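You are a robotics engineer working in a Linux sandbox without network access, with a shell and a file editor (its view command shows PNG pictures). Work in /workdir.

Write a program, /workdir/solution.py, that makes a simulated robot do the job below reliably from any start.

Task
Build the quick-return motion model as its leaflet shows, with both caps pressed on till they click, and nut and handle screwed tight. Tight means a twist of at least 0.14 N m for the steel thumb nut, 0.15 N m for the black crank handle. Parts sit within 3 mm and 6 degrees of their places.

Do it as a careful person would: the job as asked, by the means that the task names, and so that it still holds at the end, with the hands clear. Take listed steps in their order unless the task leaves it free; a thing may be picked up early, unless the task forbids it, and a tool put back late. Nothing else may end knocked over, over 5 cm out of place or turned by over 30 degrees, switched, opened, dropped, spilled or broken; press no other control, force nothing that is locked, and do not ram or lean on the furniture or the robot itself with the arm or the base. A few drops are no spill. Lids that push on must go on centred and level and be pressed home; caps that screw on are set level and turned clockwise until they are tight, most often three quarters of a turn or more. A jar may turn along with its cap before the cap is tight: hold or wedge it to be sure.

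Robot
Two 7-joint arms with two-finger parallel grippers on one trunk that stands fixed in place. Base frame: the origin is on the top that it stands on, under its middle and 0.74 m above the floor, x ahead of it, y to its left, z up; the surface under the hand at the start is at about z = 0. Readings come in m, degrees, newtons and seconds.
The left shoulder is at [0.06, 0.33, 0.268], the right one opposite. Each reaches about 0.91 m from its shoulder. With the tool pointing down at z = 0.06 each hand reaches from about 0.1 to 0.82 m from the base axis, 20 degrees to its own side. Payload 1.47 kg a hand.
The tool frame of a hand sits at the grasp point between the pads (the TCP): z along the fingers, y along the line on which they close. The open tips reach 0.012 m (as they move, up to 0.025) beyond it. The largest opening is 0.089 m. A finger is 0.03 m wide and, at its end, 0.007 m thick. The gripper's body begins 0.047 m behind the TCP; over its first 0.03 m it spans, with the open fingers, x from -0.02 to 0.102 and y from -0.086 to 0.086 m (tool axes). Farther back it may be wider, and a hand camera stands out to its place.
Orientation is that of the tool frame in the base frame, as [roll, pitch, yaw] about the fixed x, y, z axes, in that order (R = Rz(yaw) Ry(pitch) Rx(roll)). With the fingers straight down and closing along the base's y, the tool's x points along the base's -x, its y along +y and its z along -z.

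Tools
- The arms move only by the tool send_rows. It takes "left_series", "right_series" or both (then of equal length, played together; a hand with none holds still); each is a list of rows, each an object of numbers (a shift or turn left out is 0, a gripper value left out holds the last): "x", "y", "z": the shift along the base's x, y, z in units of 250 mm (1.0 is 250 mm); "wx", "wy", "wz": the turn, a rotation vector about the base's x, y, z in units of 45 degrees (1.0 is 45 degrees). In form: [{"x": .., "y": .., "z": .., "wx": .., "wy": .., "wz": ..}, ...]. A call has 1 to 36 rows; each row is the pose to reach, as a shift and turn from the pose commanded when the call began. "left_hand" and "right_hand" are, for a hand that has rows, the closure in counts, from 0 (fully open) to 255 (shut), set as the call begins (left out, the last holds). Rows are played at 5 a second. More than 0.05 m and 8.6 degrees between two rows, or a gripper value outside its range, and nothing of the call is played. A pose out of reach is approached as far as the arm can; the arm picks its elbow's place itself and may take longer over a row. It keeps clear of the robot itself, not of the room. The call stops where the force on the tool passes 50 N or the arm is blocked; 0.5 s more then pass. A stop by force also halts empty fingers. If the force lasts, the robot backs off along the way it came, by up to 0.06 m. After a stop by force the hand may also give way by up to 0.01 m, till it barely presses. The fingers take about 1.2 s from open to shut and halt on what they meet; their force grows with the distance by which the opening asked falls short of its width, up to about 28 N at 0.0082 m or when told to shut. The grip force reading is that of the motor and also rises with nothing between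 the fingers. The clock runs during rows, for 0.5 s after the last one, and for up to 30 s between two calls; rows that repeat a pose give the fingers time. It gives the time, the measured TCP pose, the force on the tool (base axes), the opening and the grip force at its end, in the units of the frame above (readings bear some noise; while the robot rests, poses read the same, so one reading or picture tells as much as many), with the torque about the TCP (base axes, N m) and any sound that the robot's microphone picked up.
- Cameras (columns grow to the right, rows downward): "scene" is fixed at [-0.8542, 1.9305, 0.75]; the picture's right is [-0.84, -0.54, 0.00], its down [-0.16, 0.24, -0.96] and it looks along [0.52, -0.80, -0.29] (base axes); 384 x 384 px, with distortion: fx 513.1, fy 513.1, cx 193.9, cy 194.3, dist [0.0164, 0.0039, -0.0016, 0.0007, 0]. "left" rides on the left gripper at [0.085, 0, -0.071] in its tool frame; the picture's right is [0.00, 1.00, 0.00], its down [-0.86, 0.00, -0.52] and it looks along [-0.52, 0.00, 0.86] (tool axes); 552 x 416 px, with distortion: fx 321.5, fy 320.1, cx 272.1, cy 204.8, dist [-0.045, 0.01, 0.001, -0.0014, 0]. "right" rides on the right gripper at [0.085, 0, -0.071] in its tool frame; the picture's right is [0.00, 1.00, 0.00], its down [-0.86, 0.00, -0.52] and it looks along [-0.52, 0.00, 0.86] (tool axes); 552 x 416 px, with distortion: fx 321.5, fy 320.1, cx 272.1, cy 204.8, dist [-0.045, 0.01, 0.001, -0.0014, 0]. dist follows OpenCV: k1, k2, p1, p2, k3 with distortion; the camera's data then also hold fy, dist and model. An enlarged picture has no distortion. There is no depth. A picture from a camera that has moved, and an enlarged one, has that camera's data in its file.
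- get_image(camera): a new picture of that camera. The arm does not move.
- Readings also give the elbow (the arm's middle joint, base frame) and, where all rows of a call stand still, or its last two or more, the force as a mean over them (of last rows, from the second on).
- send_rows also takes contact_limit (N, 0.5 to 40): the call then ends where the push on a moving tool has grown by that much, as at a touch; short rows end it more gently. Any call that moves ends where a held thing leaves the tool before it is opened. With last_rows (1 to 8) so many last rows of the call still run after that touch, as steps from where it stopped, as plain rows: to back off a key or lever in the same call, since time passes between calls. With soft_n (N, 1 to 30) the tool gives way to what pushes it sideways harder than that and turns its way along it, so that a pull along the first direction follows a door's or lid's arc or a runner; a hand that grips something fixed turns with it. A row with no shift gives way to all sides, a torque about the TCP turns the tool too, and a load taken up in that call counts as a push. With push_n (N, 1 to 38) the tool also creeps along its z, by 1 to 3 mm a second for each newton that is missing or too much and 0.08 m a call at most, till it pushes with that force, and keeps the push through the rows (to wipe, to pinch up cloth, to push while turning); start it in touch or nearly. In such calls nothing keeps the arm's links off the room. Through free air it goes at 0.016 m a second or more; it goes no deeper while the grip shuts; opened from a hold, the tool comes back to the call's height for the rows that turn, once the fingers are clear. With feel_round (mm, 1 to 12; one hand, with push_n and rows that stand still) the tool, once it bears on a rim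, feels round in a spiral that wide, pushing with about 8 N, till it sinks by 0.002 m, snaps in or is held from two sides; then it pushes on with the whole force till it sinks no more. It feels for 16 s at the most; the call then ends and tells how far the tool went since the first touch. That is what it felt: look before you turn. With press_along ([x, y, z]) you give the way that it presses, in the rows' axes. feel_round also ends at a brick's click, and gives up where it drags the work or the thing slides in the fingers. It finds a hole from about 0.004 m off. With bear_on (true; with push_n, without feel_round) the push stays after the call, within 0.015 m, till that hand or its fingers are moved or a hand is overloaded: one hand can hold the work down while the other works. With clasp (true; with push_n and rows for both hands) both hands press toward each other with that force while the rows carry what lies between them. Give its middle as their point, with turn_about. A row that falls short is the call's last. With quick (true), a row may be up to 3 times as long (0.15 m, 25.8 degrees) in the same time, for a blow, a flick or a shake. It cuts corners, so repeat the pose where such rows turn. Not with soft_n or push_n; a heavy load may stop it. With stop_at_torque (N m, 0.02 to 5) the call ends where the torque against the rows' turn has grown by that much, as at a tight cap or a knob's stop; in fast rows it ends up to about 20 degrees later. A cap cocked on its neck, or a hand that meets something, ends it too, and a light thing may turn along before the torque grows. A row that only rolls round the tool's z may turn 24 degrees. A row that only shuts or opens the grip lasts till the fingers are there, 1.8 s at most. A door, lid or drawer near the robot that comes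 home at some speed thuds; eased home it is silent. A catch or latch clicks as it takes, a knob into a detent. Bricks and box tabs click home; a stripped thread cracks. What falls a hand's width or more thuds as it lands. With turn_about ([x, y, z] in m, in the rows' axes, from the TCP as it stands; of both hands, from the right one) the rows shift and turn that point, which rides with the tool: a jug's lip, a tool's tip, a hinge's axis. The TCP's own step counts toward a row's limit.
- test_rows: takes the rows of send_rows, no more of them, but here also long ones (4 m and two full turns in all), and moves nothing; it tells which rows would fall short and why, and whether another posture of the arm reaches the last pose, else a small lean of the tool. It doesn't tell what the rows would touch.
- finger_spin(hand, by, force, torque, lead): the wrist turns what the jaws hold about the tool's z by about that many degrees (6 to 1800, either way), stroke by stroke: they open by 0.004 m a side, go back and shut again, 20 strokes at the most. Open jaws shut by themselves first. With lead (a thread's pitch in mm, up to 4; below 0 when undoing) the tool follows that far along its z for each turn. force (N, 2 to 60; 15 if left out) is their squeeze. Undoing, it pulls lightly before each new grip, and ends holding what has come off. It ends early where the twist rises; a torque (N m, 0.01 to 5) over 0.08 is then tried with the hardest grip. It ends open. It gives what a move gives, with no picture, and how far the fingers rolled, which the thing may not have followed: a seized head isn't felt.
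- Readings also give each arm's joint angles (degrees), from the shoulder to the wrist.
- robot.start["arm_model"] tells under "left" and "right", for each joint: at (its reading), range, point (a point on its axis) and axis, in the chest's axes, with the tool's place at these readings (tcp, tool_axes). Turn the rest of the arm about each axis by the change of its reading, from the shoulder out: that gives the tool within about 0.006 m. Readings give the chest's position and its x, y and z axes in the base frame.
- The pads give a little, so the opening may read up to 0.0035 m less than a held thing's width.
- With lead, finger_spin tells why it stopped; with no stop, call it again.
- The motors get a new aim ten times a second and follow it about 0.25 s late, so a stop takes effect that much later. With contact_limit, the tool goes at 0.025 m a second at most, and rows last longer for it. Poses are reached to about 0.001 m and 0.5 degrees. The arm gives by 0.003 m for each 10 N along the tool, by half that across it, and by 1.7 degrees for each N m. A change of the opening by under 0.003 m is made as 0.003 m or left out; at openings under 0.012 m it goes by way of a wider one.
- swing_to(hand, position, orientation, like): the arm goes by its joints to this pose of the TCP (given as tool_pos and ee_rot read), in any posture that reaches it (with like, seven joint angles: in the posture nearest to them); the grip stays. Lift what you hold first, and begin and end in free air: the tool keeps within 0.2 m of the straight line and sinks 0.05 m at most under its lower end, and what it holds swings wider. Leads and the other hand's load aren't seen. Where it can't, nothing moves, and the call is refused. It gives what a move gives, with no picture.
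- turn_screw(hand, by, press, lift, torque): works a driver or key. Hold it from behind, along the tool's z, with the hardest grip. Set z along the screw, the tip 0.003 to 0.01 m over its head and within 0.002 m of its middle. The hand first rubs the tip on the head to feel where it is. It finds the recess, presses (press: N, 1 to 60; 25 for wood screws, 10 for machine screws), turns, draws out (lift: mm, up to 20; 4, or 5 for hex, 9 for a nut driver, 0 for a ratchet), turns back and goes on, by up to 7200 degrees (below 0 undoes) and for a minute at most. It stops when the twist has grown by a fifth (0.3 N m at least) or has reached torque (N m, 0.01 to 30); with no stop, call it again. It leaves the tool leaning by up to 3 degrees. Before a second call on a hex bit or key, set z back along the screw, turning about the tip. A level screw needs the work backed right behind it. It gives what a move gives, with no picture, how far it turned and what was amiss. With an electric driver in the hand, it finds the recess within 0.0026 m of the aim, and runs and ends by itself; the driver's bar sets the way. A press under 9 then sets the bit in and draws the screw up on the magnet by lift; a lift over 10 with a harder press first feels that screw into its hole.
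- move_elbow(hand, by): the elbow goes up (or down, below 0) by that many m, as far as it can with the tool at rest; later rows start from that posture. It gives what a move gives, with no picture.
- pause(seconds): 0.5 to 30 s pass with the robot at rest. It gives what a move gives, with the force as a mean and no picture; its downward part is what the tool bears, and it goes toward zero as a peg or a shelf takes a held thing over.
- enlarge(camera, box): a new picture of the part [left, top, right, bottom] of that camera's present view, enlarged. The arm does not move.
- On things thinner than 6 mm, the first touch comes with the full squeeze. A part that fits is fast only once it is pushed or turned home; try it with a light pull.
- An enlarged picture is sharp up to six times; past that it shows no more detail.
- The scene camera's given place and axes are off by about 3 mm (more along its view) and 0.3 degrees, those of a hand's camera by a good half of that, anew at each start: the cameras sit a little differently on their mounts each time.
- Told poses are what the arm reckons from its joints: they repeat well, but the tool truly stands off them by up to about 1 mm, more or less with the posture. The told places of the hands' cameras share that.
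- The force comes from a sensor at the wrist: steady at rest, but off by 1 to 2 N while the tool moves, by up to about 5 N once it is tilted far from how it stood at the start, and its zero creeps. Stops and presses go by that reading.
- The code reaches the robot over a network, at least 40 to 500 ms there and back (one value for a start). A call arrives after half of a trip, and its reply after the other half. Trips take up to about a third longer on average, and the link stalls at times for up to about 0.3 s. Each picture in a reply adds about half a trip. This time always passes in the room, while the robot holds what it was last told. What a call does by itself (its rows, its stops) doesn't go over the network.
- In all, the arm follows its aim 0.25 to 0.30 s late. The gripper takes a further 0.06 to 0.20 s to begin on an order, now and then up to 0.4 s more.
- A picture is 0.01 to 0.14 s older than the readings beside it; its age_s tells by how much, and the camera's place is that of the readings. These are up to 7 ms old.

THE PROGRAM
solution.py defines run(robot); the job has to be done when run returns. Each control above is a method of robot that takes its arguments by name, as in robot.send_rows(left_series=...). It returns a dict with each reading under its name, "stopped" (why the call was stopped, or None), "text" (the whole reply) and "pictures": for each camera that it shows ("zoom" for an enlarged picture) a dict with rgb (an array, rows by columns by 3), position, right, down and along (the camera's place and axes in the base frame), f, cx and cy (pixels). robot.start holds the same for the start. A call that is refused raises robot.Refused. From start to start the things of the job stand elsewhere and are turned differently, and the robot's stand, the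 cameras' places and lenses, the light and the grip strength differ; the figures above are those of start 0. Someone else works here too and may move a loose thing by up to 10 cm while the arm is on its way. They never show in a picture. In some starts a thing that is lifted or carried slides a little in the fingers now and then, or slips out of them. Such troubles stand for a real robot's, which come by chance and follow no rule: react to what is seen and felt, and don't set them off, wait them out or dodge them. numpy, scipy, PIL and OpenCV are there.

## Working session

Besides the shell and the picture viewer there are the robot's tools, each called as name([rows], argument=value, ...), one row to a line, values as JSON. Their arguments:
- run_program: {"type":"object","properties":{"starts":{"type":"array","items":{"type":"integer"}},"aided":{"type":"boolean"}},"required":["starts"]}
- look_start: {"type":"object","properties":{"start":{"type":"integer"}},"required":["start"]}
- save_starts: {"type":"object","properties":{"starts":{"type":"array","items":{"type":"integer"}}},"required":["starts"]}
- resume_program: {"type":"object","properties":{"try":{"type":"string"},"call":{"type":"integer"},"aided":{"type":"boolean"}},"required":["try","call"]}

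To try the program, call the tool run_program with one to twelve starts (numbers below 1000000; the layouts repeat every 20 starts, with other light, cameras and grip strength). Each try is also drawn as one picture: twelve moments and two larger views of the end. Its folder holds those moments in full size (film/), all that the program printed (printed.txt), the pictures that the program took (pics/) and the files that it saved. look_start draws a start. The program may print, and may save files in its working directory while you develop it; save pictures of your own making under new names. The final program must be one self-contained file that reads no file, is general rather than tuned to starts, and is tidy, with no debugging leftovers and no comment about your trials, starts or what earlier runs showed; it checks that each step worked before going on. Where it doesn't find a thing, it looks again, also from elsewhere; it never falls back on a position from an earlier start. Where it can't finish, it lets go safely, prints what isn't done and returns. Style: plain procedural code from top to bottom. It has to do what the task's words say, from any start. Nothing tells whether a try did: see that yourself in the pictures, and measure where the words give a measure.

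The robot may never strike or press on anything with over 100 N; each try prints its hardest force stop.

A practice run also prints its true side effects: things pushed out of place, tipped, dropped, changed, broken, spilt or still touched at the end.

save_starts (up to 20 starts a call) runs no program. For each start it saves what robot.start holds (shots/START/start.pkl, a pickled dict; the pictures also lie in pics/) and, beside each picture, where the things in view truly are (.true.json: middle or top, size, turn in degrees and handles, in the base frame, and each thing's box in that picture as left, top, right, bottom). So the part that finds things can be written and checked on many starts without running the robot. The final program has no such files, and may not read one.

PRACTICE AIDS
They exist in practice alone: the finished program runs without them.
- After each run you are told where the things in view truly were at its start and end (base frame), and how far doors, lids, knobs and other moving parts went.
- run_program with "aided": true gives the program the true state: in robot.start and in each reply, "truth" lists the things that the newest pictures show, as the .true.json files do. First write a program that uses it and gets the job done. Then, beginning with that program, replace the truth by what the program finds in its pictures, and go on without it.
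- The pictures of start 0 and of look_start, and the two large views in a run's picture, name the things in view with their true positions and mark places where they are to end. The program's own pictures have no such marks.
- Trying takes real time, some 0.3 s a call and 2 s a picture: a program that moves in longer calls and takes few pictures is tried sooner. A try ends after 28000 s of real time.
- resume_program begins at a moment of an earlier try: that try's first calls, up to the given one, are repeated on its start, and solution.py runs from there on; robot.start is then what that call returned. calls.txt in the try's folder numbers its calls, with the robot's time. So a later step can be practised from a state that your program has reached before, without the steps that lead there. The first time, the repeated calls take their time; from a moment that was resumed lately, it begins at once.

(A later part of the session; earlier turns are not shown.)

```bash
cd /workdir; ls -la . src dev data v | head -120; cat dev/build.sh
```

```text
.:
total 88
drwxr-xr-x 11 agent agent  4096 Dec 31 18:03 .
drwxr-xr-x 22 root  root   4096 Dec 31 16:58 ..
drwxr-xr-x  2 agent agent  4096 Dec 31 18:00 __pycache__
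drwxr-xr-x  2 agent agent  4096 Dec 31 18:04 data
drwxr-xr-x  2 agent agent  4096 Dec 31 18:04 dev
-rw-r--r--  1 agent agent   322 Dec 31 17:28 mont.py
drwxr-xr-x  2 agent agent  4096 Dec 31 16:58 pics
drwxr-xr-x 38 agent agent  4096 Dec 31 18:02 runs
drwxr-xr-x 22 agent agent  4096 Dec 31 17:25 shots
-rw-r--r--  1 agent agent 31526 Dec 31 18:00 solution.py
drwxr-xr-x  2 agent agent  4096 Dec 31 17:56 src
drwxr-xr-x  3 agent agent  4096 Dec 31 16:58 start0
-rw-r--r--  1 agent agent   944 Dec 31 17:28 tab.py
drwxr-xr-x  2 agent agent  4096 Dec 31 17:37 v

data:
total 899244
drwxr-xr-x  2 agent agent     4096 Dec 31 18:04 .
drwxr-xr-x 11 agent agent     4096 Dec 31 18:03 ..
-rw-r--r--  1 agent agent     6773 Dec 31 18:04 mounts.pkl
-rw-r--r--  1 agent agent 45996281 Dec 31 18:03 survey20.pkl
-rw-r--r--  1 agent agent 46004782 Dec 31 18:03 survey21.pkl
-rw-r--r--  1 agent agent 46054591 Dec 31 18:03 survey22.pkl
-rw-r--r--  1 agent agent 45988770 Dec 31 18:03 survey23.pkl
-rw-r--r--  1 agent agent 46039740 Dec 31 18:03 survey24.pkl
-rw-r--r--  1 agent agent 46039569 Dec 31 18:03 survey25.pkl
-rw-r--r--  1 agent agent 46063087 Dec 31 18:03 survey26.pkl
-rw-r--r--  1 agent agent 46055581 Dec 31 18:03 survey27.pkl
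-rw-r--r--  1 agent agent 46039569 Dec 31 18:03 survey28.pkl
-rw-r--r--  1 agent agent 46062104 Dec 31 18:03 survey29.pkl
-rw-r--r--  1 agent agent 46047082 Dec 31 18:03 survey30.pkl
-rw-r--r--  1 agent agent 46047253 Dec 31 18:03 survey31.pkl
-rw-r--r--  1 agent agent 45996281 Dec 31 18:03 survey32.pkl
-rw-r--r--  1 agent agent 46039740 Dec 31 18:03 survey33.pkl
-rw-r--r--  1 agent agent 46054591 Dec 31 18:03 survey34.pkl
-rw-r--r--  1 agent agent 46055583 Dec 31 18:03 survey35.pkl
-rw-r--r--  1 agent agent 46054764 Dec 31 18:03 survey36.pkl
-rw-r--r--  1 agent agent 46039742 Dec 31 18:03 survey37.pkl
-rw-r--r--  1 agent agent 46039742 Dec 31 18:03 survey38.pkl
-rw-r--r--  1 agent agent 46039742 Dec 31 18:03 survey39.pkl

dev:
total 72
drwxr-xr-x  2 agent agent 4096 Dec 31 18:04 .
drwxr-xr-x 11 agent agent 4096 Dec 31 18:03 ..
-rw-r--r--  1 agent agent 3380 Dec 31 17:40 base.py
-rwxr-xr-x  1 agent agent  113 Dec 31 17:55 build.sh
-rw-r--r--  1 agent agent 1541 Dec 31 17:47 c1.py
-rw-r--r--  1 agent agent 1766 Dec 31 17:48 c2.py
-rw-r--r--  1 agent agent  561 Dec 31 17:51 c3.py
-rw-r--r--  1 agent agent 1602 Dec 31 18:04 c4.py
-rw-r--r--  1 agent agent 1071 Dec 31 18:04 c5.py
-rw-r--r--  1 agent agent 1011 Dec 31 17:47 cal.py
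-rw-r--r--  1 agent agent 1078 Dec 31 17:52 grid.py
-rw-r--r--  1 agent agent 3927 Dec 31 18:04 lib.py
-rw-r--r--  1 agent agent  638 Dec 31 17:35 m.py
-rw-r--r--  1 agent agent 7731 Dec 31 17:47 par.py
-rw-r--r--  1 agent agent 1210 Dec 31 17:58 t_acc.py
-rw-r--r--  1 agent agent  624 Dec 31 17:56 t_common.py
-rw-r--r--  1 agent agent 1744 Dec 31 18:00 t_survey.py

src:
total 48
drwxr-xr-x  2 agent agent 4096 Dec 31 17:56 .
drwxr-xr-x 11 agent agent 4096 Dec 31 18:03 ..
-rw-r--r--  1 agent agent 9040 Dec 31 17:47 10_geom.py
-rw-r--r--  1 agent agent 7185 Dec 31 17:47 30_fit.py
-rw-r--r--  1 agent agent 8656 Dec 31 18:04 40_arm.py
-rw-r--r--  1 agent agent 4273 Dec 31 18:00 50_look.py

v:
total 9272
drwxr-xr-x  2 agent agent    4096 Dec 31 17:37 .
drwxr-xr-x 11 agent agent    4096 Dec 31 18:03 ..
-rw-r--r--  1 agent agent 2367894 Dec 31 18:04 a.png
-rw-r--r--  1 agent agent 2527791 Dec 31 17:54 b.png
-rw-r--r--  1 agent agent 4581511 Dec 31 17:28 scenes.png
#!/bin/bash
cd /workdir; cat src/*.py "$@" > solution.py; python3 -m py_compile solution.py && wc -l solution.py
```

```bash
cd /workdir; cat src/*.py
```

```text
"""Builds the quick-return motion model. Lengths are in mm, angles in degrees, poses are 4 x 4 matrices."""
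import itertools
from types import SimpleNamespace as Record

import cv2
import numpy as np
from scipy.spatial import cKDTree
from scipy.spatial.transform import Rotation

X, Y, Z = np.eye(3)


# ---------------------------------------------------------------- poses

def unit(v):
    v = np.asarray(v, float)
    return v / np.maximum(np.linalg.norm(v, axis=-1, keepdims=True), 1e-12)


def turn(axis, angle):
    return Rotation.from_rotvec(unit(axis) * angle, degrees=True).as_matrix()


def pose(position=(0, 0, 0), axes=np.eye(3)):
    result = np.eye(4)
    result[:3, :3], result[:3, 3] = axes, position
    return result


def inverse(frame):
    return pose(-frame[:3, :3].T @ frame[:3, 3], frame[:3, :3].T)


def place(frame, points):
    return np.asarray(points, float) @ frame[:3, :3].T + frame[:3, 3]


def shifted(frame, shift):
    return pose(frame[:3, 3] + shift, frame[:3, :3])


def turned_about(frame, point, rotation):
    return pose(point + rotation @ (frame[:3, 3] - point), rotation @ frame[:3, :3])


def angle_between(a, b):
    return float(np.degrees(np.arccos(np.clip(unit(a) @ unit(b), -1, 1))))


def turn_size(rotation):
    return float(np.degrees(np.arccos(np.clip((np.trace(rotation) - 1) / 2, -1, 1))))


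def turn_onto(a, b):
    """The smallest rotation that takes direction a to direction b."""
    axis = np.cross(a, b)
    if np.linalg.norm(axis) < 1e-9:
        axis = np.cross(a, X if abs(a[0]) < 0.9 else Y)
    return turn(axis, angle_between(a, b))


def heading(direction):
    return float(np.degrees(np.arctan2(direction[1], direction[0])))


# ---------------------------------------------------------------- shapes

def arc(centre, radius, first, last, count):
    angles = np.radians(np.linspace(first, last, count))
    return np.c_[centre[0] + radius * np.cos(angles), centre[1] + radius * np.sin(angles)]


def rectangle(length, width, radius=0.0):
    """A counter-clockwise outline with rounded corners."""
    x, y = length / 2 - radius + 1e-3, width / 2 - radius + 1e-3
    count = 1 if radius == 0 else 4 if radius < 3 else 9
    corners = [(x, y), (-x, y), (-x, -y), (x, -y)]
    return np.vstack([arc(c, radius, 90 * i, 90 * i + 90, count) for i, c in enumerate(corners)])


def bevelled(bottom, top, bevel, grow=0.0):
    return [(grow - bevel, bottom), (grow, bottom + bevel), (grow, top - bevel), (grow - bevel, top)]


def solid(outline, profile, colour, at=(0, 0), ends=(-1, 1), hole=False):
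    """An outline swept along z. The profile lists (growth, z); without an outline the growth is a radius.

    ends tells which way the faces look that adjoin the first and the last ring.
    """
    body = Record(profile=np.array(profile, float), colour=colour, at=np.array(at, float), ends=ends, hole=hole,
                  round=outline is None)
    if body.round:
        count = 96 if body.profile[:, 0].max() > 20 else 48 if body.profile[:, 0].max() > 5 else 24
        body.corners = np.zeros((count, 2))
        body.sides = arc((0, 0), 1, 180 / count, 360 + 180 / count, count + 1)[:-1]
    else:
        body.corners = np.array(outline, float)
        body.sides = unit(np.roll(body.corners, -1, 0) - body.corners) @ [[0, -1], [1, 0]]
        body.origin = body.corners.min(0) - 3
        body.grid = max(0.1, np.ptp(body.corners, axis=0).max() / 1000)
        size = np.ceil((body.corners.max(0) + 3 - body.origin) / body.grid).astype(int)
        filled = np.zeros(size[::-1], np.uint8)
        cv2.fillPoly(filled, [np.round((body.corners - body.origin) / body.grid * 16).astype(np.int32)], 1, shift=4)
        body.distance = body.grid * (cv2.distanceTransform(1 - filled, cv2.DIST_L2, 5)
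                                     - cv2.distanceTransform(filled, cv2.DIST_L2, 5) + filled)
    before = np.roll(body.sides, 1, 0)
    body.mitre = (body.sides + before) / (1 + (body.sides * before).sum(1, keepdims=True))
    return body


def peg(radius, bottom, top, at=(0, 0), bevel=1.0):
    return solid(None, [(radius, bottom), (radius, top - bevel), (radius - bevel, top)], "steel", at, (1, 1))


def bore(radius, bottom, top, at=(0, 0), bevel=0.3):
    return solid(None, bevelled(bottom, top, bevel, 0) * np.array([-1, 1]) + [radius, 0], None, at, hole=True)


def within(body, points, margin):
    """Which points lie inside the body, grown by the margin."""
    z = points[..., 2]
    found = (z > body.profile[0, 1] - margin) & (z < body.profile[-1, 1] + margin)
    flat = points[found][:, :2] - body.at
    if body.round:
        distance = np.hypot(flat[:, 0], flat[:, 1])
    else:
        cell = np.clip(np.round((flat - body.origin) / body.grid), 0, np.array(body.distance.shape[::-1]) - 1)
        distance = body.distance[cell[:, 1].astype(int), cell[:, 0].astype(int)]
    found[found] = distance < np.interp(z[found], body.profile[:, 1], body.profile[:, 0]) + margin
    return found


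def inside(bodies, points, margin=0.0):
    found = np.zeros(points.shape[:-1], bool)
    for body in bodies:
        if not body.hole:
            found |= within(body, points, margin)
    for body in bodies:
        if body.hole:
            found &= ~within(body, points, -margin + 0.02)
    return found


def spread(starts, ends, step):
    """Points along segments, with the number of each point's segment and the length that it stands for."""
    lengths = np.linalg.norm(ends - starts, axis=1)
    counts = np.where(lengths > 0.01, np.maximum(np.round(lengths / step), 1), 0).astype(int)
    index = np.repeat(np.arange(len(starts)), counts)
    share = (np.arange(len(index)) - (np.cumsum(counts) - counts)[index] + 0.5) / counts[index]
    return starts[index] + share[:, None] * (ends - starts)[index], index, lengths[index] / counts[index]


def edges_and_skin(body, step):
    """Rows of (point, tangent, two face normals, length) along the edges, and of (point, normal) on the faces."""
    count, edges, skin = len(body.corners), [], []
    rings = [np.c_[body.at + body.corners + grow * body.mitre, np.full(count, z)] for grow, z in body.profile]
    faces = [np.tile(Z * body.ends[0], (count, 1))]
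    for grow, rise in np.diff(body.profile, axis=0):
        faces.append(unit(np.c_[rise * body.sides, np.full(count, -grow)]) * (-1 if body.hole else 1))
    faces.append(np.tile(Z * body.ends[1], (count, 1)))
    for k, ring in enumerate(rings):
        ahead = np.roll(ring, -1, 0)
        points, i, length = spread(ring, ahead, step)
        edges.append(np.c_[points, unit(ahead - ring)[i], faces[k][i], faces[k + 1][i], length])
        if k + 1 < len(rings):
            upper = rings[k + 1]
            points, i, length = spread(ring, upper, step)
            edges.append(np.c_[points, unit(upper - ring)[i], faces[k + 1][i], faces[k + 1][i - 1], length])
            levels = max(1, round(np.linalg.norm(upper - ring, axis=1).mean() / step))
            for share in (np.arange(levels) + 0.5) / levels:
                level = ring + share * (upper - ring)
                points, i, length = spread(level, np.roll(level, -1, 0), step)
                keep = np.diff(np.floor(np.cumsum(length) / step), prepend=0) > 0
                skin.append(np.c_[points, faces[k + 1][i]][keep])
    for ring, sign, end in ((rings[0], -1, body.ends[0]), (rings[-1], 1, body.ends[1])):
        if sign == end and not body.hole:
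            spans = [np.arange(lo + step / 3, hi, step) for lo, hi in zip(ring.min(0)[:2], ring.max(0)[:2])]
            points = np.array(np.meshgrid(*spans, [ring[0, 2]])).reshape(3, -1).T
            points = points[within(body, points - 0.01 * sign * Z, 0.0)]
            skin.append(np.c_[points, np.tile(Z * sign, (len(points), 1))])
    return np.vstack(edges), np.vstack(skin)


def shape(bodies, step):
    """A model to fit to pictures and to check for collisions."""
    edges, skin, edge_colours, skin_colours = [], [], [], []
    for body in bodies:
        e, s = edges_and_skin(body, step)
        e = e[~inside(bodies, e[:, :3] + 0.3 * unit(e[:, 6:9] + e[:, 9:12]))]
        s = s[~inside(bodies, s[:, :3] + 0.3 * s[:, 3:]) & inside(bodies, s[:, :3] - 0.3 * s[:, 3:])]
        edges.append(e)
        skin.append(s)
        edge_colours += [body.colour == bodies[0].colour] * len(e)
        skin_colours += [body.colour == bodies[0].colour] * len(s)
    edges, skin = np.vstack(edges), np.vstack(skin)
    low, high = edges[:, :3].min(0), edges[:, :3].max(0)
    return Record(bodies=bodies, colour=bodies[0].colour, step=step, centre=(low + high) / 2,
                  radius=float(np.linalg.norm(edges[:, :3] - (low + high) / 2, axis=1).max()),
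                  edge=edges[:, :3], tangent=edges[:, 3:6], face_a=edges[:, 6:9], face_b=edges[:, 9:12],
                  length=edges[:, 12], crease=(edges[:, 6:9] * edges[:, 9:12]).sum(1) < 0.88,
                  edge_coloured=np.array(edge_colours), skin=skin[:, :3], normal=skin[:, 3:],
                  skin_coloured=np.array(skin_colours))


# ---------------------------------------------------------------- fitting shapes to pictures

TO_OPPONENT = np.array([[0.3, 0.45, 0.25], [0.8, -0.8, 0.0], [0.4, 0.4, -0.8]], np.float32)


def make_view(rgb, camera, focal, centre, free=None):
    """A pinhole picture. camera is its pose (right, down, along); free marks the pixels that show the scene."""
    return Record(rgb=rgb, camera=camera, focal=focal, centre=np.array(centre, float), slopes={}, likeness={},
                  free=np.ones(rgb.shape[:2], np.uint8) if free is None else free)


def project(view, points):
    local = (points - view.camera[:3, 3]) @ view.camera[:3, :3]
    depth = np.maximum(local[..., 2], 1.0)
    return view.centre + view.focal * local[..., :2] / depth[..., None], depth


def sample(image, pixels):
    grid = pixels.astype(np.float32)
    if grid.ndim == 2:
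        return sample(image, grid[:, None])[:, 0]
    return cv2.remap(image, grid, None, cv2.INTER_LINEAR, borderMode=cv2.BORDER_CONSTANT, borderValue=0)


def slopes(view, level):
    """Gradients of brightness and two colour differences, and the brightness, on a picture halved level times."""
    if level not in view.slopes:
        image = view.rgb.astype(np.float32) @ TO_OPPONENT.T
        for _ in range(level):
            image = cv2.pyrDown(image)
        image = cv2.GaussianBlur(image, (0, 0), 0.8 if level == 0 else 0.5)
        view.slopes[level] = (cv2.Scharr(image, -1, 1, 0) / 32, cv2.Scharr(image, -1, 0, 1) / 32,
                              cv2.GaussianBlur(image[..., 0], (0, 0), 2.0))
    return view.slopes[level]


def hidden(model, points, eye):
    """Which points of the model's own frame lie behind the model as seen from the eye."""
    reach = np.r_[np.geomspace(0.5, 8, 8), np.arange(10, min(2 * model.radius, 80), 3.0)]
    return inside(model.bodies, points[:, None] + unit(eye - points)[:, None] * reach[:, None], -0.1).any(1)


def visible(model, frame, view, points, others):
    """Which points of the model's frame show in the view, past the model itself and the other things."""
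    world = place(frame, points)
    pixels = project(view, world)[0]
    shown = sample(view.free, pixels) > 0 if len(points) else np.zeros(0, bool)
    for cover, where in [(model, frame), *others]:
        back = inverse(where)
        shown[shown] = ~hidden(cover, place(back, world[shown]), place(back, view.camera[:3, 3]))
    return shown


def edges_in_view(model, frame, view, others=(), most=500):
    """The numbers of the edge points that show, and which of them are on the outline."""
    sight = place(inverse(frame), view.camera[:3, 3]) - model.edge
    a, b = (sight * model.face_a).sum(1) > 0, (sight * model.face_b).sum(1) > 0
    end_on = np.abs((unit(sight) * model.tangent).sum(1)) > 0.97
    index = np.flatnonzero(((a != b) | (a & model.crease)) & ~end_on)
    index = index[sample(view.free, project(view, place(frame, model.edge[index]))[0]) > 0] if len(index) else index
    index = index[::1 + len(index) // (2 * most)]
    lifted = model.edge[index] + 0.15 * unit(model.face_a[index] + model.face_b[index])
    index = index[visible(model, frame, view, lifted, others)]
    return index, (a != b)[index]


def match_edges(model, frame, view, index, reach):
    """Looks across each edge point for the picture's nearest clear edge, up to about reach mm away."""
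    points = place(frame, model.edge[index])
    pixels, depth = project(view, points)
    run = project(view, points + 0.1 * model.tangent[index] @ frame[:3, :3].T)[0] - pixels
    along = unit(run)
    across = along @ [[0, -1], [1, 0]]
    scale = view.focal / np.median(depth)
    level = int(np.clip(np.log2(max(reach * scale / 4, 1)), 0, 3))
    span = max(reach * scale / 2 ** level, 2.0)
    offsets = np.arange(-np.ceil(span) - 1, np.ceil(span) + 1.1, 1.0)
    grid = pixels[:, None] / 2 ** level + offsets[:, None] * across[:, None]
    gx, gy, bright = slopes(view, level)
    gx, gy = sample(gx, grid), sample(gy, grid)
    normal, tangent = across.astype(np.float32)[:, None, None], along.astype(np.float32)[:, None, None]
    crossing = np.linalg.norm(gx * normal[..., 0] + gy * normal[..., 1], axis=2)
    running = np.linalg.norm(gx * tangent[..., 0] + gy * tangent[..., 1], axis=2)
    floor = 1.2 + 0.012 * sample(bright, pixels / 2 ** level)[:, None]
    clear = np.maximum(crossing - 1.5 * running - 0.3 * floor, 0)
    clear = clear / (clear + floor)
    peak = (crossing[:, 1:-1] >= crossing[:, :-2]) & (crossing[:, 1:-1] > crossing[:, 2:])
    merit = peak * clear[:, 1:-1] * np.exp(-0.5 * (offsets[1:-1] / (0.7 * span)) ** 2)
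    rows, best = np.arange(len(index)), merit.argmax(1) + 1
    left, mid, right = crossing[rows, best - 1], crossing[rows, best], crossing[rows, best + 1]
    fine = np.clip(0.5 * (left - right) / np.minimum(left - 2 * mid + right, -1e-6), -0.5, 0.5)
    sight = (pixels - view.centre) / view.focal
    direction = np.c_[across, -(across * sight).sum(1)] @ view.camera[:3, :3].T
    return Record(points=points, direction=direction, clear=clear[rows, best] * (merit.max(1) > 0),
                  miss=(offsets[best] + fine) * 2 ** level * depth / view.focal, scale=scale,
                  length=model.length[index] * np.linalg.norm(run, axis=1) * depth / view.focal * 10)


def refine(model, frame, views, reaches, others=(), prior=None):
    """Moves the pose till the model's edges lie on the pictures' edges.

    prior is (pose, 6 x 6 stiffness) for the shift of the model's centre and its turn in radians.
    """
    for reach in reaches:
        shown = [(view, *edges_in_view(model, frame, view, others)) for view in views]
        for _ in range(3):
            centre = place(frame, model.centre)
            rows, misses, weights = [np.zeros((0, 6))], [[]], [[]]
            for view, index, outline in shown:
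                if len(index) > 5:
                    m = match_edges(model, frame, view, index, reach)
                    rows.append(np.c_[m.direction, np.cross(m.points - centre, m.direction)])
                    misses.append(m.miss)
                    weights.append(m.clear * np.minimum(m.length, 1.0) * np.where(outline, 1.0, 0.6))
            rows, misses, weights = np.vstack(rows), np.concatenate(misses), np.concatenate(weights)
            stiffness, pull = np.diag([0.05] * 3 + [0.05 * model.radius ** 2] * 3), np.zeros(6)
            if prior is not None:
                stiffness = stiffness + prior[1]
                pull = prior[1] @ np.r_[place(prior[0], model.centre) - centre,
                                        Rotation.from_matrix(prior[0][:3, :3] @ frame[:3, :3].T).as_rotvec()]
            step = np.zeros(6)
            for softness in (0.6, 0.35, 0.25):
                robust = weights / (1 + ((misses - rows @ step) / (softness * reach)) ** 2) ** 2
                step = np.linalg.solve(rows.T * robust @ rows + stiffness, rows.T * robust @ misses + pull)
            frame = shifted(turned_about(frame, centre, Rotation.from_rotvec(step[3:]).as_matrix()), step[:3])
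            if np.linalg.norm(step[:3]) + model.radius * np.linalg.norm(step[3:]) < 0.08 * reach:
                break
    return frame


# ---------------------------------------------------------------- the arms and the room

OPEN = 88.9
LENS = np.array([85.0, 0.0, -70.5])
SIGHT = unit([-0.517, 0.0, 0.856])


def pointing_down(yaw, lean=0.0):
    """Tool axes with the camera on the side given by yaw; a positive lean turns the camera's view downward."""
    return turn(Z, yaw) @ turn(Y, -lean) @ np.diag([1.0, -1.0, -1.0])


def finger_tip(width):
    """How far the finger tips reach beyond the tool point at this opening."""
    return np.sqrt(55.0 ** 2 - (width / 2 - 9) ** 2) - 29.5


def hand_boxes(width):
    """The hand as boxes (low corner, high corner) in the tool's frame; the first two are the pads."""
    tip, gap = finger_tip(width), width / 2
    finger = [[(-16, gap, tip - 40), (16, gap + 7, tip)],
              [(-8, gap + 7, tip - 42), (8, gap + 14, tip - 9)],
              [(-14, gap, tip - 55), (14, gap + 22, tip - 39)],
              [(-7, 30, -88), (7, 62 + 0.3 * width, tip - 52)]]
    boxes = [np.sort(np.array(box, float) * (1, side, 1), axis=0) for box in finger for side in (1, -1)]
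    return np.array(boxes + [[(-25, -52, -80), (25, 52, -46)], [(-38, -52, -175), (38, 52, -80)],
                             [(-56, -17, -119), (-28, 17, -81)], [(76, -13, -99), (112, 13, -63)],
                             [(30, -6, -124), (80, 6, -86)]])


def box_corners(boxes):
    return np.stack([boxes[..., i, :][..., range(3), range(3)] for i in map(list, itertools.product((0, 1), repeat=3))],
                    axis=-2)


def box_gaps(boxes, points):
    """The distance from each point to the nearest box; negative inside one."""
    beyond = np.maximum(boxes[:, None, 0] - points, points - boxes[:, None, 1])
    return (np.linalg.norm(np.maximum(beyond, 0), axis=2) + np.minimum(beyond.max(2), 0)).min(0)


def new_hand(name, start):
    chain, chest = start["arm_model"][name], np.array(start["chest position"]) * 1000
    return Record(name=name, zero=np.array(chain["at"]), limits=np.array(chain["range"]), axes=unit(chain["axis"]),
                  points=np.array(chain["point"]) * 1000 + chest, outward=1 if name == "left" else -1,
                  home=pose(np.array(chain["tcp"]) * 1000 + chest,
                            Rotation.from_matrix(np.transpose(chain["tool_axes"])).as_matrix()),
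                  focal=start["pictures"][name]["f"],
                  centre=(start["pictures"][name]["cx"], start["pictures"][name]["cy"]), load=None,
                  mount=pose(LENS, np.c_[Y, np.cross(SIGHT, Y), SIGHT]))


def take_readings(cell, reply):
    for hand in cell.hands:
        hand.tool = pose(np.array(reply[hand.name + "_tool_pos"]) * 1000,
                         Rotation.from_euler("xyz", reply[hand.name + "_ee_rot"], degrees=True).as_matrix())
        hand.joints = np.array(reply[hand.name + "_joint angles"])
        hand.width = reply[hand.name + "_gripper_width"] * 1000
        hand.force = np.array(reply[hand.name + "_contact_force"])
        hand.moment = np.array(reply[hand.name + "_moment"])
    return reply


def arm_chain(hand, joints):
    """The tool's pose, and a point on and the direction of each joint's axis."""
    frame, points, axes = np.eye(4), [], []
    rotations = Rotation.from_rotvec(hand.axes * (joints - hand.zero)[:, None], degrees=True).as_matrix()
    for axis, point, rotation in zip(hand.axes, hand.points, rotations):
        points.append(place(frame, point))
        axes.append(frame[:3, :3] @ axis)
        frame = frame @ pose(point - rotation @ point, rotation)
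    return frame @ hand.home, np.array(points), np.array(axes)


def posture(hand, goal, twist=0.0, near=None):
    """Joint angles that reach the goal with the upper arm twisted as given, well within their limits, or None."""
    if near is None:
        wrist = place(goal, (0, 0, -247)) - hand.points[0]
        swing = heading(wrist) - twist / 2
        near = np.array([swing, 0, twist, 80, 0, 80, heading(wrist) - heading(goal[:3, 0] - goal[:3, 2] * goal[2, 0])])
    joints, moving = np.array(near, float), [0, 1, 3, 4, 5, 6]
    for _ in range(40):
        tool, points, axes = arm_chain(hand, joints)
        miss = np.r_[goal[:3, 3] - tool[:3, 3], 300 * Rotation.from_matrix(goal[:3, :3] @ tool[:3, :3].T).as_rotvec()]
        if np.linalg.norm(miss) < 0.3:
            joints = (joints + 180) % 360 - 180
            room = np.minimum(joints - hand.limits[:, 0], hand.limits[:, 1] - joints)
            return joints if room.min() > 5 and room[3] > 8 else None
        effect = np.vstack([np.cross(axes, tool[:3, 3] - points).T, 300 * axes.T])[:, moving]
        step = np.degrees(np.linalg.solve(effect.T @ effect + 60 * np.eye(6), effect.T @ miss))
        joints[moving] += step / max(1, np.abs(step).max() / 25)
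    return None


def arm_balls(hand, joints):
    """Centres and radii of balls that fill the arm from the shoulder to the gripper, and the tool's pose."""
    tool, points, _ = arm_chain(hand, joints)
    spine = np.array([points[1], points[2], points[3], points[4], points[6], place(tool, (0, 0, -110))])
    centres, index, _ = spread(spine[:-1], spine[1:], 40)
    return centres, np.array([85.0, 80.0, 80.0, 60.0, 52.0])[index], tool


def hand_points(hand, tool, width):
    """Corners of the hand and points of what it holds."""
    points = box_corners(hand_boxes(width)).reshape(-1, 3)
    if hand.load is not None:
        points = np.vstack([points, place(hand.in_hand, hand.load.model.edge[::25])])
    return place(tool, points)


def room_gap(cell, hand, joints, width):
    """How far the arm stays from the walls, the shelf, the mast, the leaflet and the other arm."""
    centres, radii, tool = arm_balls(hand, joints)
    extras = hand_points(hand, tool, width)
    points, sizes = np.vstack([centres, extras]), np.r_[radii, np.zeros(len(extras))]
    fixtures = np.array([[(735, -2e3, -9), (2e3, 2e3, 2e3)], [(-2e3, -2e3, -9), (2e3, cell.wall, 2e3)],
                         [(490, -2e3, 640), (2e3, 2e3, 2e3)], [(-110, -50, -9), (55, 50, 85)],
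                         [(-110, -30, 85), (75, 30, 130)], [(-220, -25, 130), (10, 25, 900)]])
    gaps = np.minimum(box_gaps(fixtures, points), box_gaps(cell.leaflet_box, place(inverse(cell.leaflet), points)))
    other = cell.hands[hand is cell.hands[0]]
    other_centres, other_radii, other_tool = arm_balls(other, other.joints)
    feet = np.array([h.points[0] * (1, 1, 0) + (0, 0, z) for h in cell.hands for z in range(20, 280, 40)])
    beyond = np.linalg.norm(points[:, None] - np.vstack([other_centres, place(other_tool, [(0, 0, -30), LENS])]), axis=2)
    own = np.linalg.norm(points[len(centres) - 4:, None] - feet, axis=2).min(1) - 52 - sizes[len(centres) - 4:]
    gaps = np.minimum(gaps, (beyond - np.r_[other_radii, 70, 35]).min(1))
    return min((gaps - sizes).min(), own.min(), (centres[:, 2] - radii).min())


def rows_along(poses, origin):
    """Poses as rows of send_rows: shifts and turns from the origin."""
    rows = []
    for frame in poses:
        shift = (frame[:3, 3] - origin[:3, 3]) / 250
        rotation = Rotation.from_matrix(frame[:3, :3] @ origin[:3, :3].T).as_rotvec(degrees=True) / 45
        rows.append(dict(zip(("x", "y", "z", "wx", "wy", "wz"), map(float, np.r_[shift, rotation]))))
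    return rows


def between(first, last, share):
    rotation = Rotation.from_matrix(last[:3, :3] @ first[:3, :3].T).as_rotvec()
    return pose(first[:3, 3] + share * (last[:3, 3] - first[:3, 3]),
                Rotation.from_rotvec(share * rotation).as_matrix() @ first[:3, :3])


def move(cell, hand, goal, step=30.0, width=None, rest=0, **options):
    """Moves the tool in a straight line, step mm a row; the fingers go to the width as it starts."""
    origin = hand.tool
    count = max(np.linalg.norm(goal[:3, 3] - origin[:3, 3]) / step, turn_size(goal[:3, :3] @ origin[:3, :3].T) / 7)
    count = int(np.clip(np.ceil(count), 1, 36 - rest))
    rows = rows_along([between(origin, goal, (i + 1) / count) for i in range(count)] + [goal] * rest, origin)
    if width is not None:
        options[hand.name + "_hand"] = int(np.clip(round(255 * (1 - width / OPEN)), 0, 255))
    return take_readings(cell, cell.robot.send_rows(**{hand.name + "_series": rows}, **options))


def set_fingers(cell, hand, width):
    return move(cell, hand, hand.tool, width=width)


def swing(cell, hand, goal, joints):
    angles = Rotation.from_matrix(goal[:3, :3]).as_euler("xyz", degrees=True)
    return take_readings(cell, cell.robot.swing_to(hand=hand.name, position=(goal[:3, 3] / 1000).tolist(),
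                                                   orientation=angles.tolist(), like=joints.tolist()))


# ---------------------------------------------------------------- taking pictures

PICTURE = np.array([552.0, 416.0])


def camera_of(hand, tool):
    """The pose of the hand's camera when the tool has the given pose."""
    return tool @ hand.mount


def blank_out(view, points, grow):
    """Marks the outline of a convex thing as not showing the scene."""
    pixels, depth = project(view, points)
    if (depth > 5).all():
        hull = cv2.convexHull(np.clip(pixels, -2e4, 2e4).astype(np.int32))
        cv2.fillConvexPoly(view.free, hull, 0)
        cv2.polylines(view.free, [hull], True, 0, int(2 * grow * view.focal / np.median(depth)) + 1)


def blank_out_robot(cell, hand, view, fingers):
    ring = np.c_[arc((0, 0), 1, 0, 330, 12), np.zeros(12)]
    view.free[:3], view.free[-3:], view.free[:, :3], view.free[:, -3:] = 0, 0, 0, 0
    for box in hand_boxes(hand.width)[:8 if fingers else 0]:
        blank_out(view, place(hand.tool, box_corners(box)), 1.5)
    for arm in cell.hands:
        foot = arm.points[0] * (1, 1, 0)
        blank_out(view, np.vstack([foot + 64 * ring, foot + 64 * ring + 10 * Z, foot + 55 * ring + 270 * Z]), 1)
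        if arm is not hand:
            for box in hand_boxes(arm.width):
                blank_out(view, place(arm.tool, box_corners(box)), 4)
    blank_out(view, box_corners(np.array([(-110, -52, 0), (70, 52, 130)], float)), 1)


def enlargement(cell, hand, low, high):
    picture = cell.robot.enlarge(camera=hand.name, box=[*map(float, low), *map(float, high)])["pictures"]["zoom"]
    return make_view(picture["rgb"], camera_of(hand, hand.tool), picture["f"], (picture["cx"], picture["cy"]))


def frame_points(cell, hand, points, margin):
    """The corners of the part of the hand camera's picture that holds the points, with a margin in mm."""
    pixels, depth = project(make_view(np.zeros((1, 1)), camera_of(hand, hand.tool), hand.focal, hand.centre), points)
    rim = margin * hand.focal / depth[:, None]
    return np.clip((pixels - rim).min(0), 0, PICTURE - 20), np.clip((pixels + rim).max(0), 20, PICTURE)


def close_view(cell, hand, points, margin, fingers=True):
    """An enlarged picture of the points."""
    low, high = frame_points(cell, hand, points, margin)
    size = PICTURE * max(((high - low) / PICTURE).max(), 1 / 6)
    low = np.clip((low + high - size) / 2, 0, PICTURE - size)
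    view = enlargement(cell, hand, low, low + size)
    blank_out_robot(cell, hand, view, fingers)
    return view


def wide_view(cell, hand, points, zoom):
    """Enlarged pictures that cover the points, joined into one with their exposures matched."""
    low, high = frame_points(cell, hand, points, 0)
    size, lap = PICTURE / zoom, 8
    counts = np.maximum(np.ceil((high - low - lap) / (size - lap) - 0.1), 1).astype(int)
    span = np.minimum(counts * (size - lap) + lap, PICTURE)
    low = np.clip((low + high - span) / 2, 0, PICTURE - span)
    spots = [np.linspace(first, first + reach, n) for first, reach, n in zip(low, span - size, counts)]
    tiles = [enlargement(cell, hand, corner, corner + size) for corner in np.array(list(itertools.product(*spots)))]
    first, extent = tiles[0], np.round(tiles[0].centre - tiles[-1].centre).astype(int) + tiles[0].rgb.shape[1::-1]
    total, weight = np.zeros((*extent[::-1], 3), np.float32), np.zeros(extent[::-1], np.float32)
    for tile in tiles:
        ratio = first.focal / tile.focal
        shift = np.c_[ratio * np.eye(2), first.centre - ratio * tile.centre]
        fade = cv2.distanceTransform(np.pad(np.ones(tile.rgb.shape[:2], np.uint8), 1), cv2.DIST_L1, 3)[1:-1, 1:-1]
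        rgb = cv2.warpAffine(tile.rgb.astype(np.float32), shift, extent.tolist(), flags=cv2.INTER_CUBIC,
                             borderMode=cv2.BORDER_REPLICATE)
        fade = cv2.warpAffine(np.minimum(fade, 20), shift, extent.tolist())
        both = (fade > 2) & (weight > 2)
        if both.any():
            rgb *= np.median(total[both][:, 1] / weight[both] / (rgb[both][:, 1] + 0.5))
        total += rgb * fade[..., None]
        weight += fade
    rgb = total / np.maximum(weight, 1e-3)[..., None]
    view = make_view(rgb * 128 / np.median(rgb[..., 1]), first.camera, first.focal, first.centre)
    blank_out_robot(cell, hand, view, True)
    return view
```

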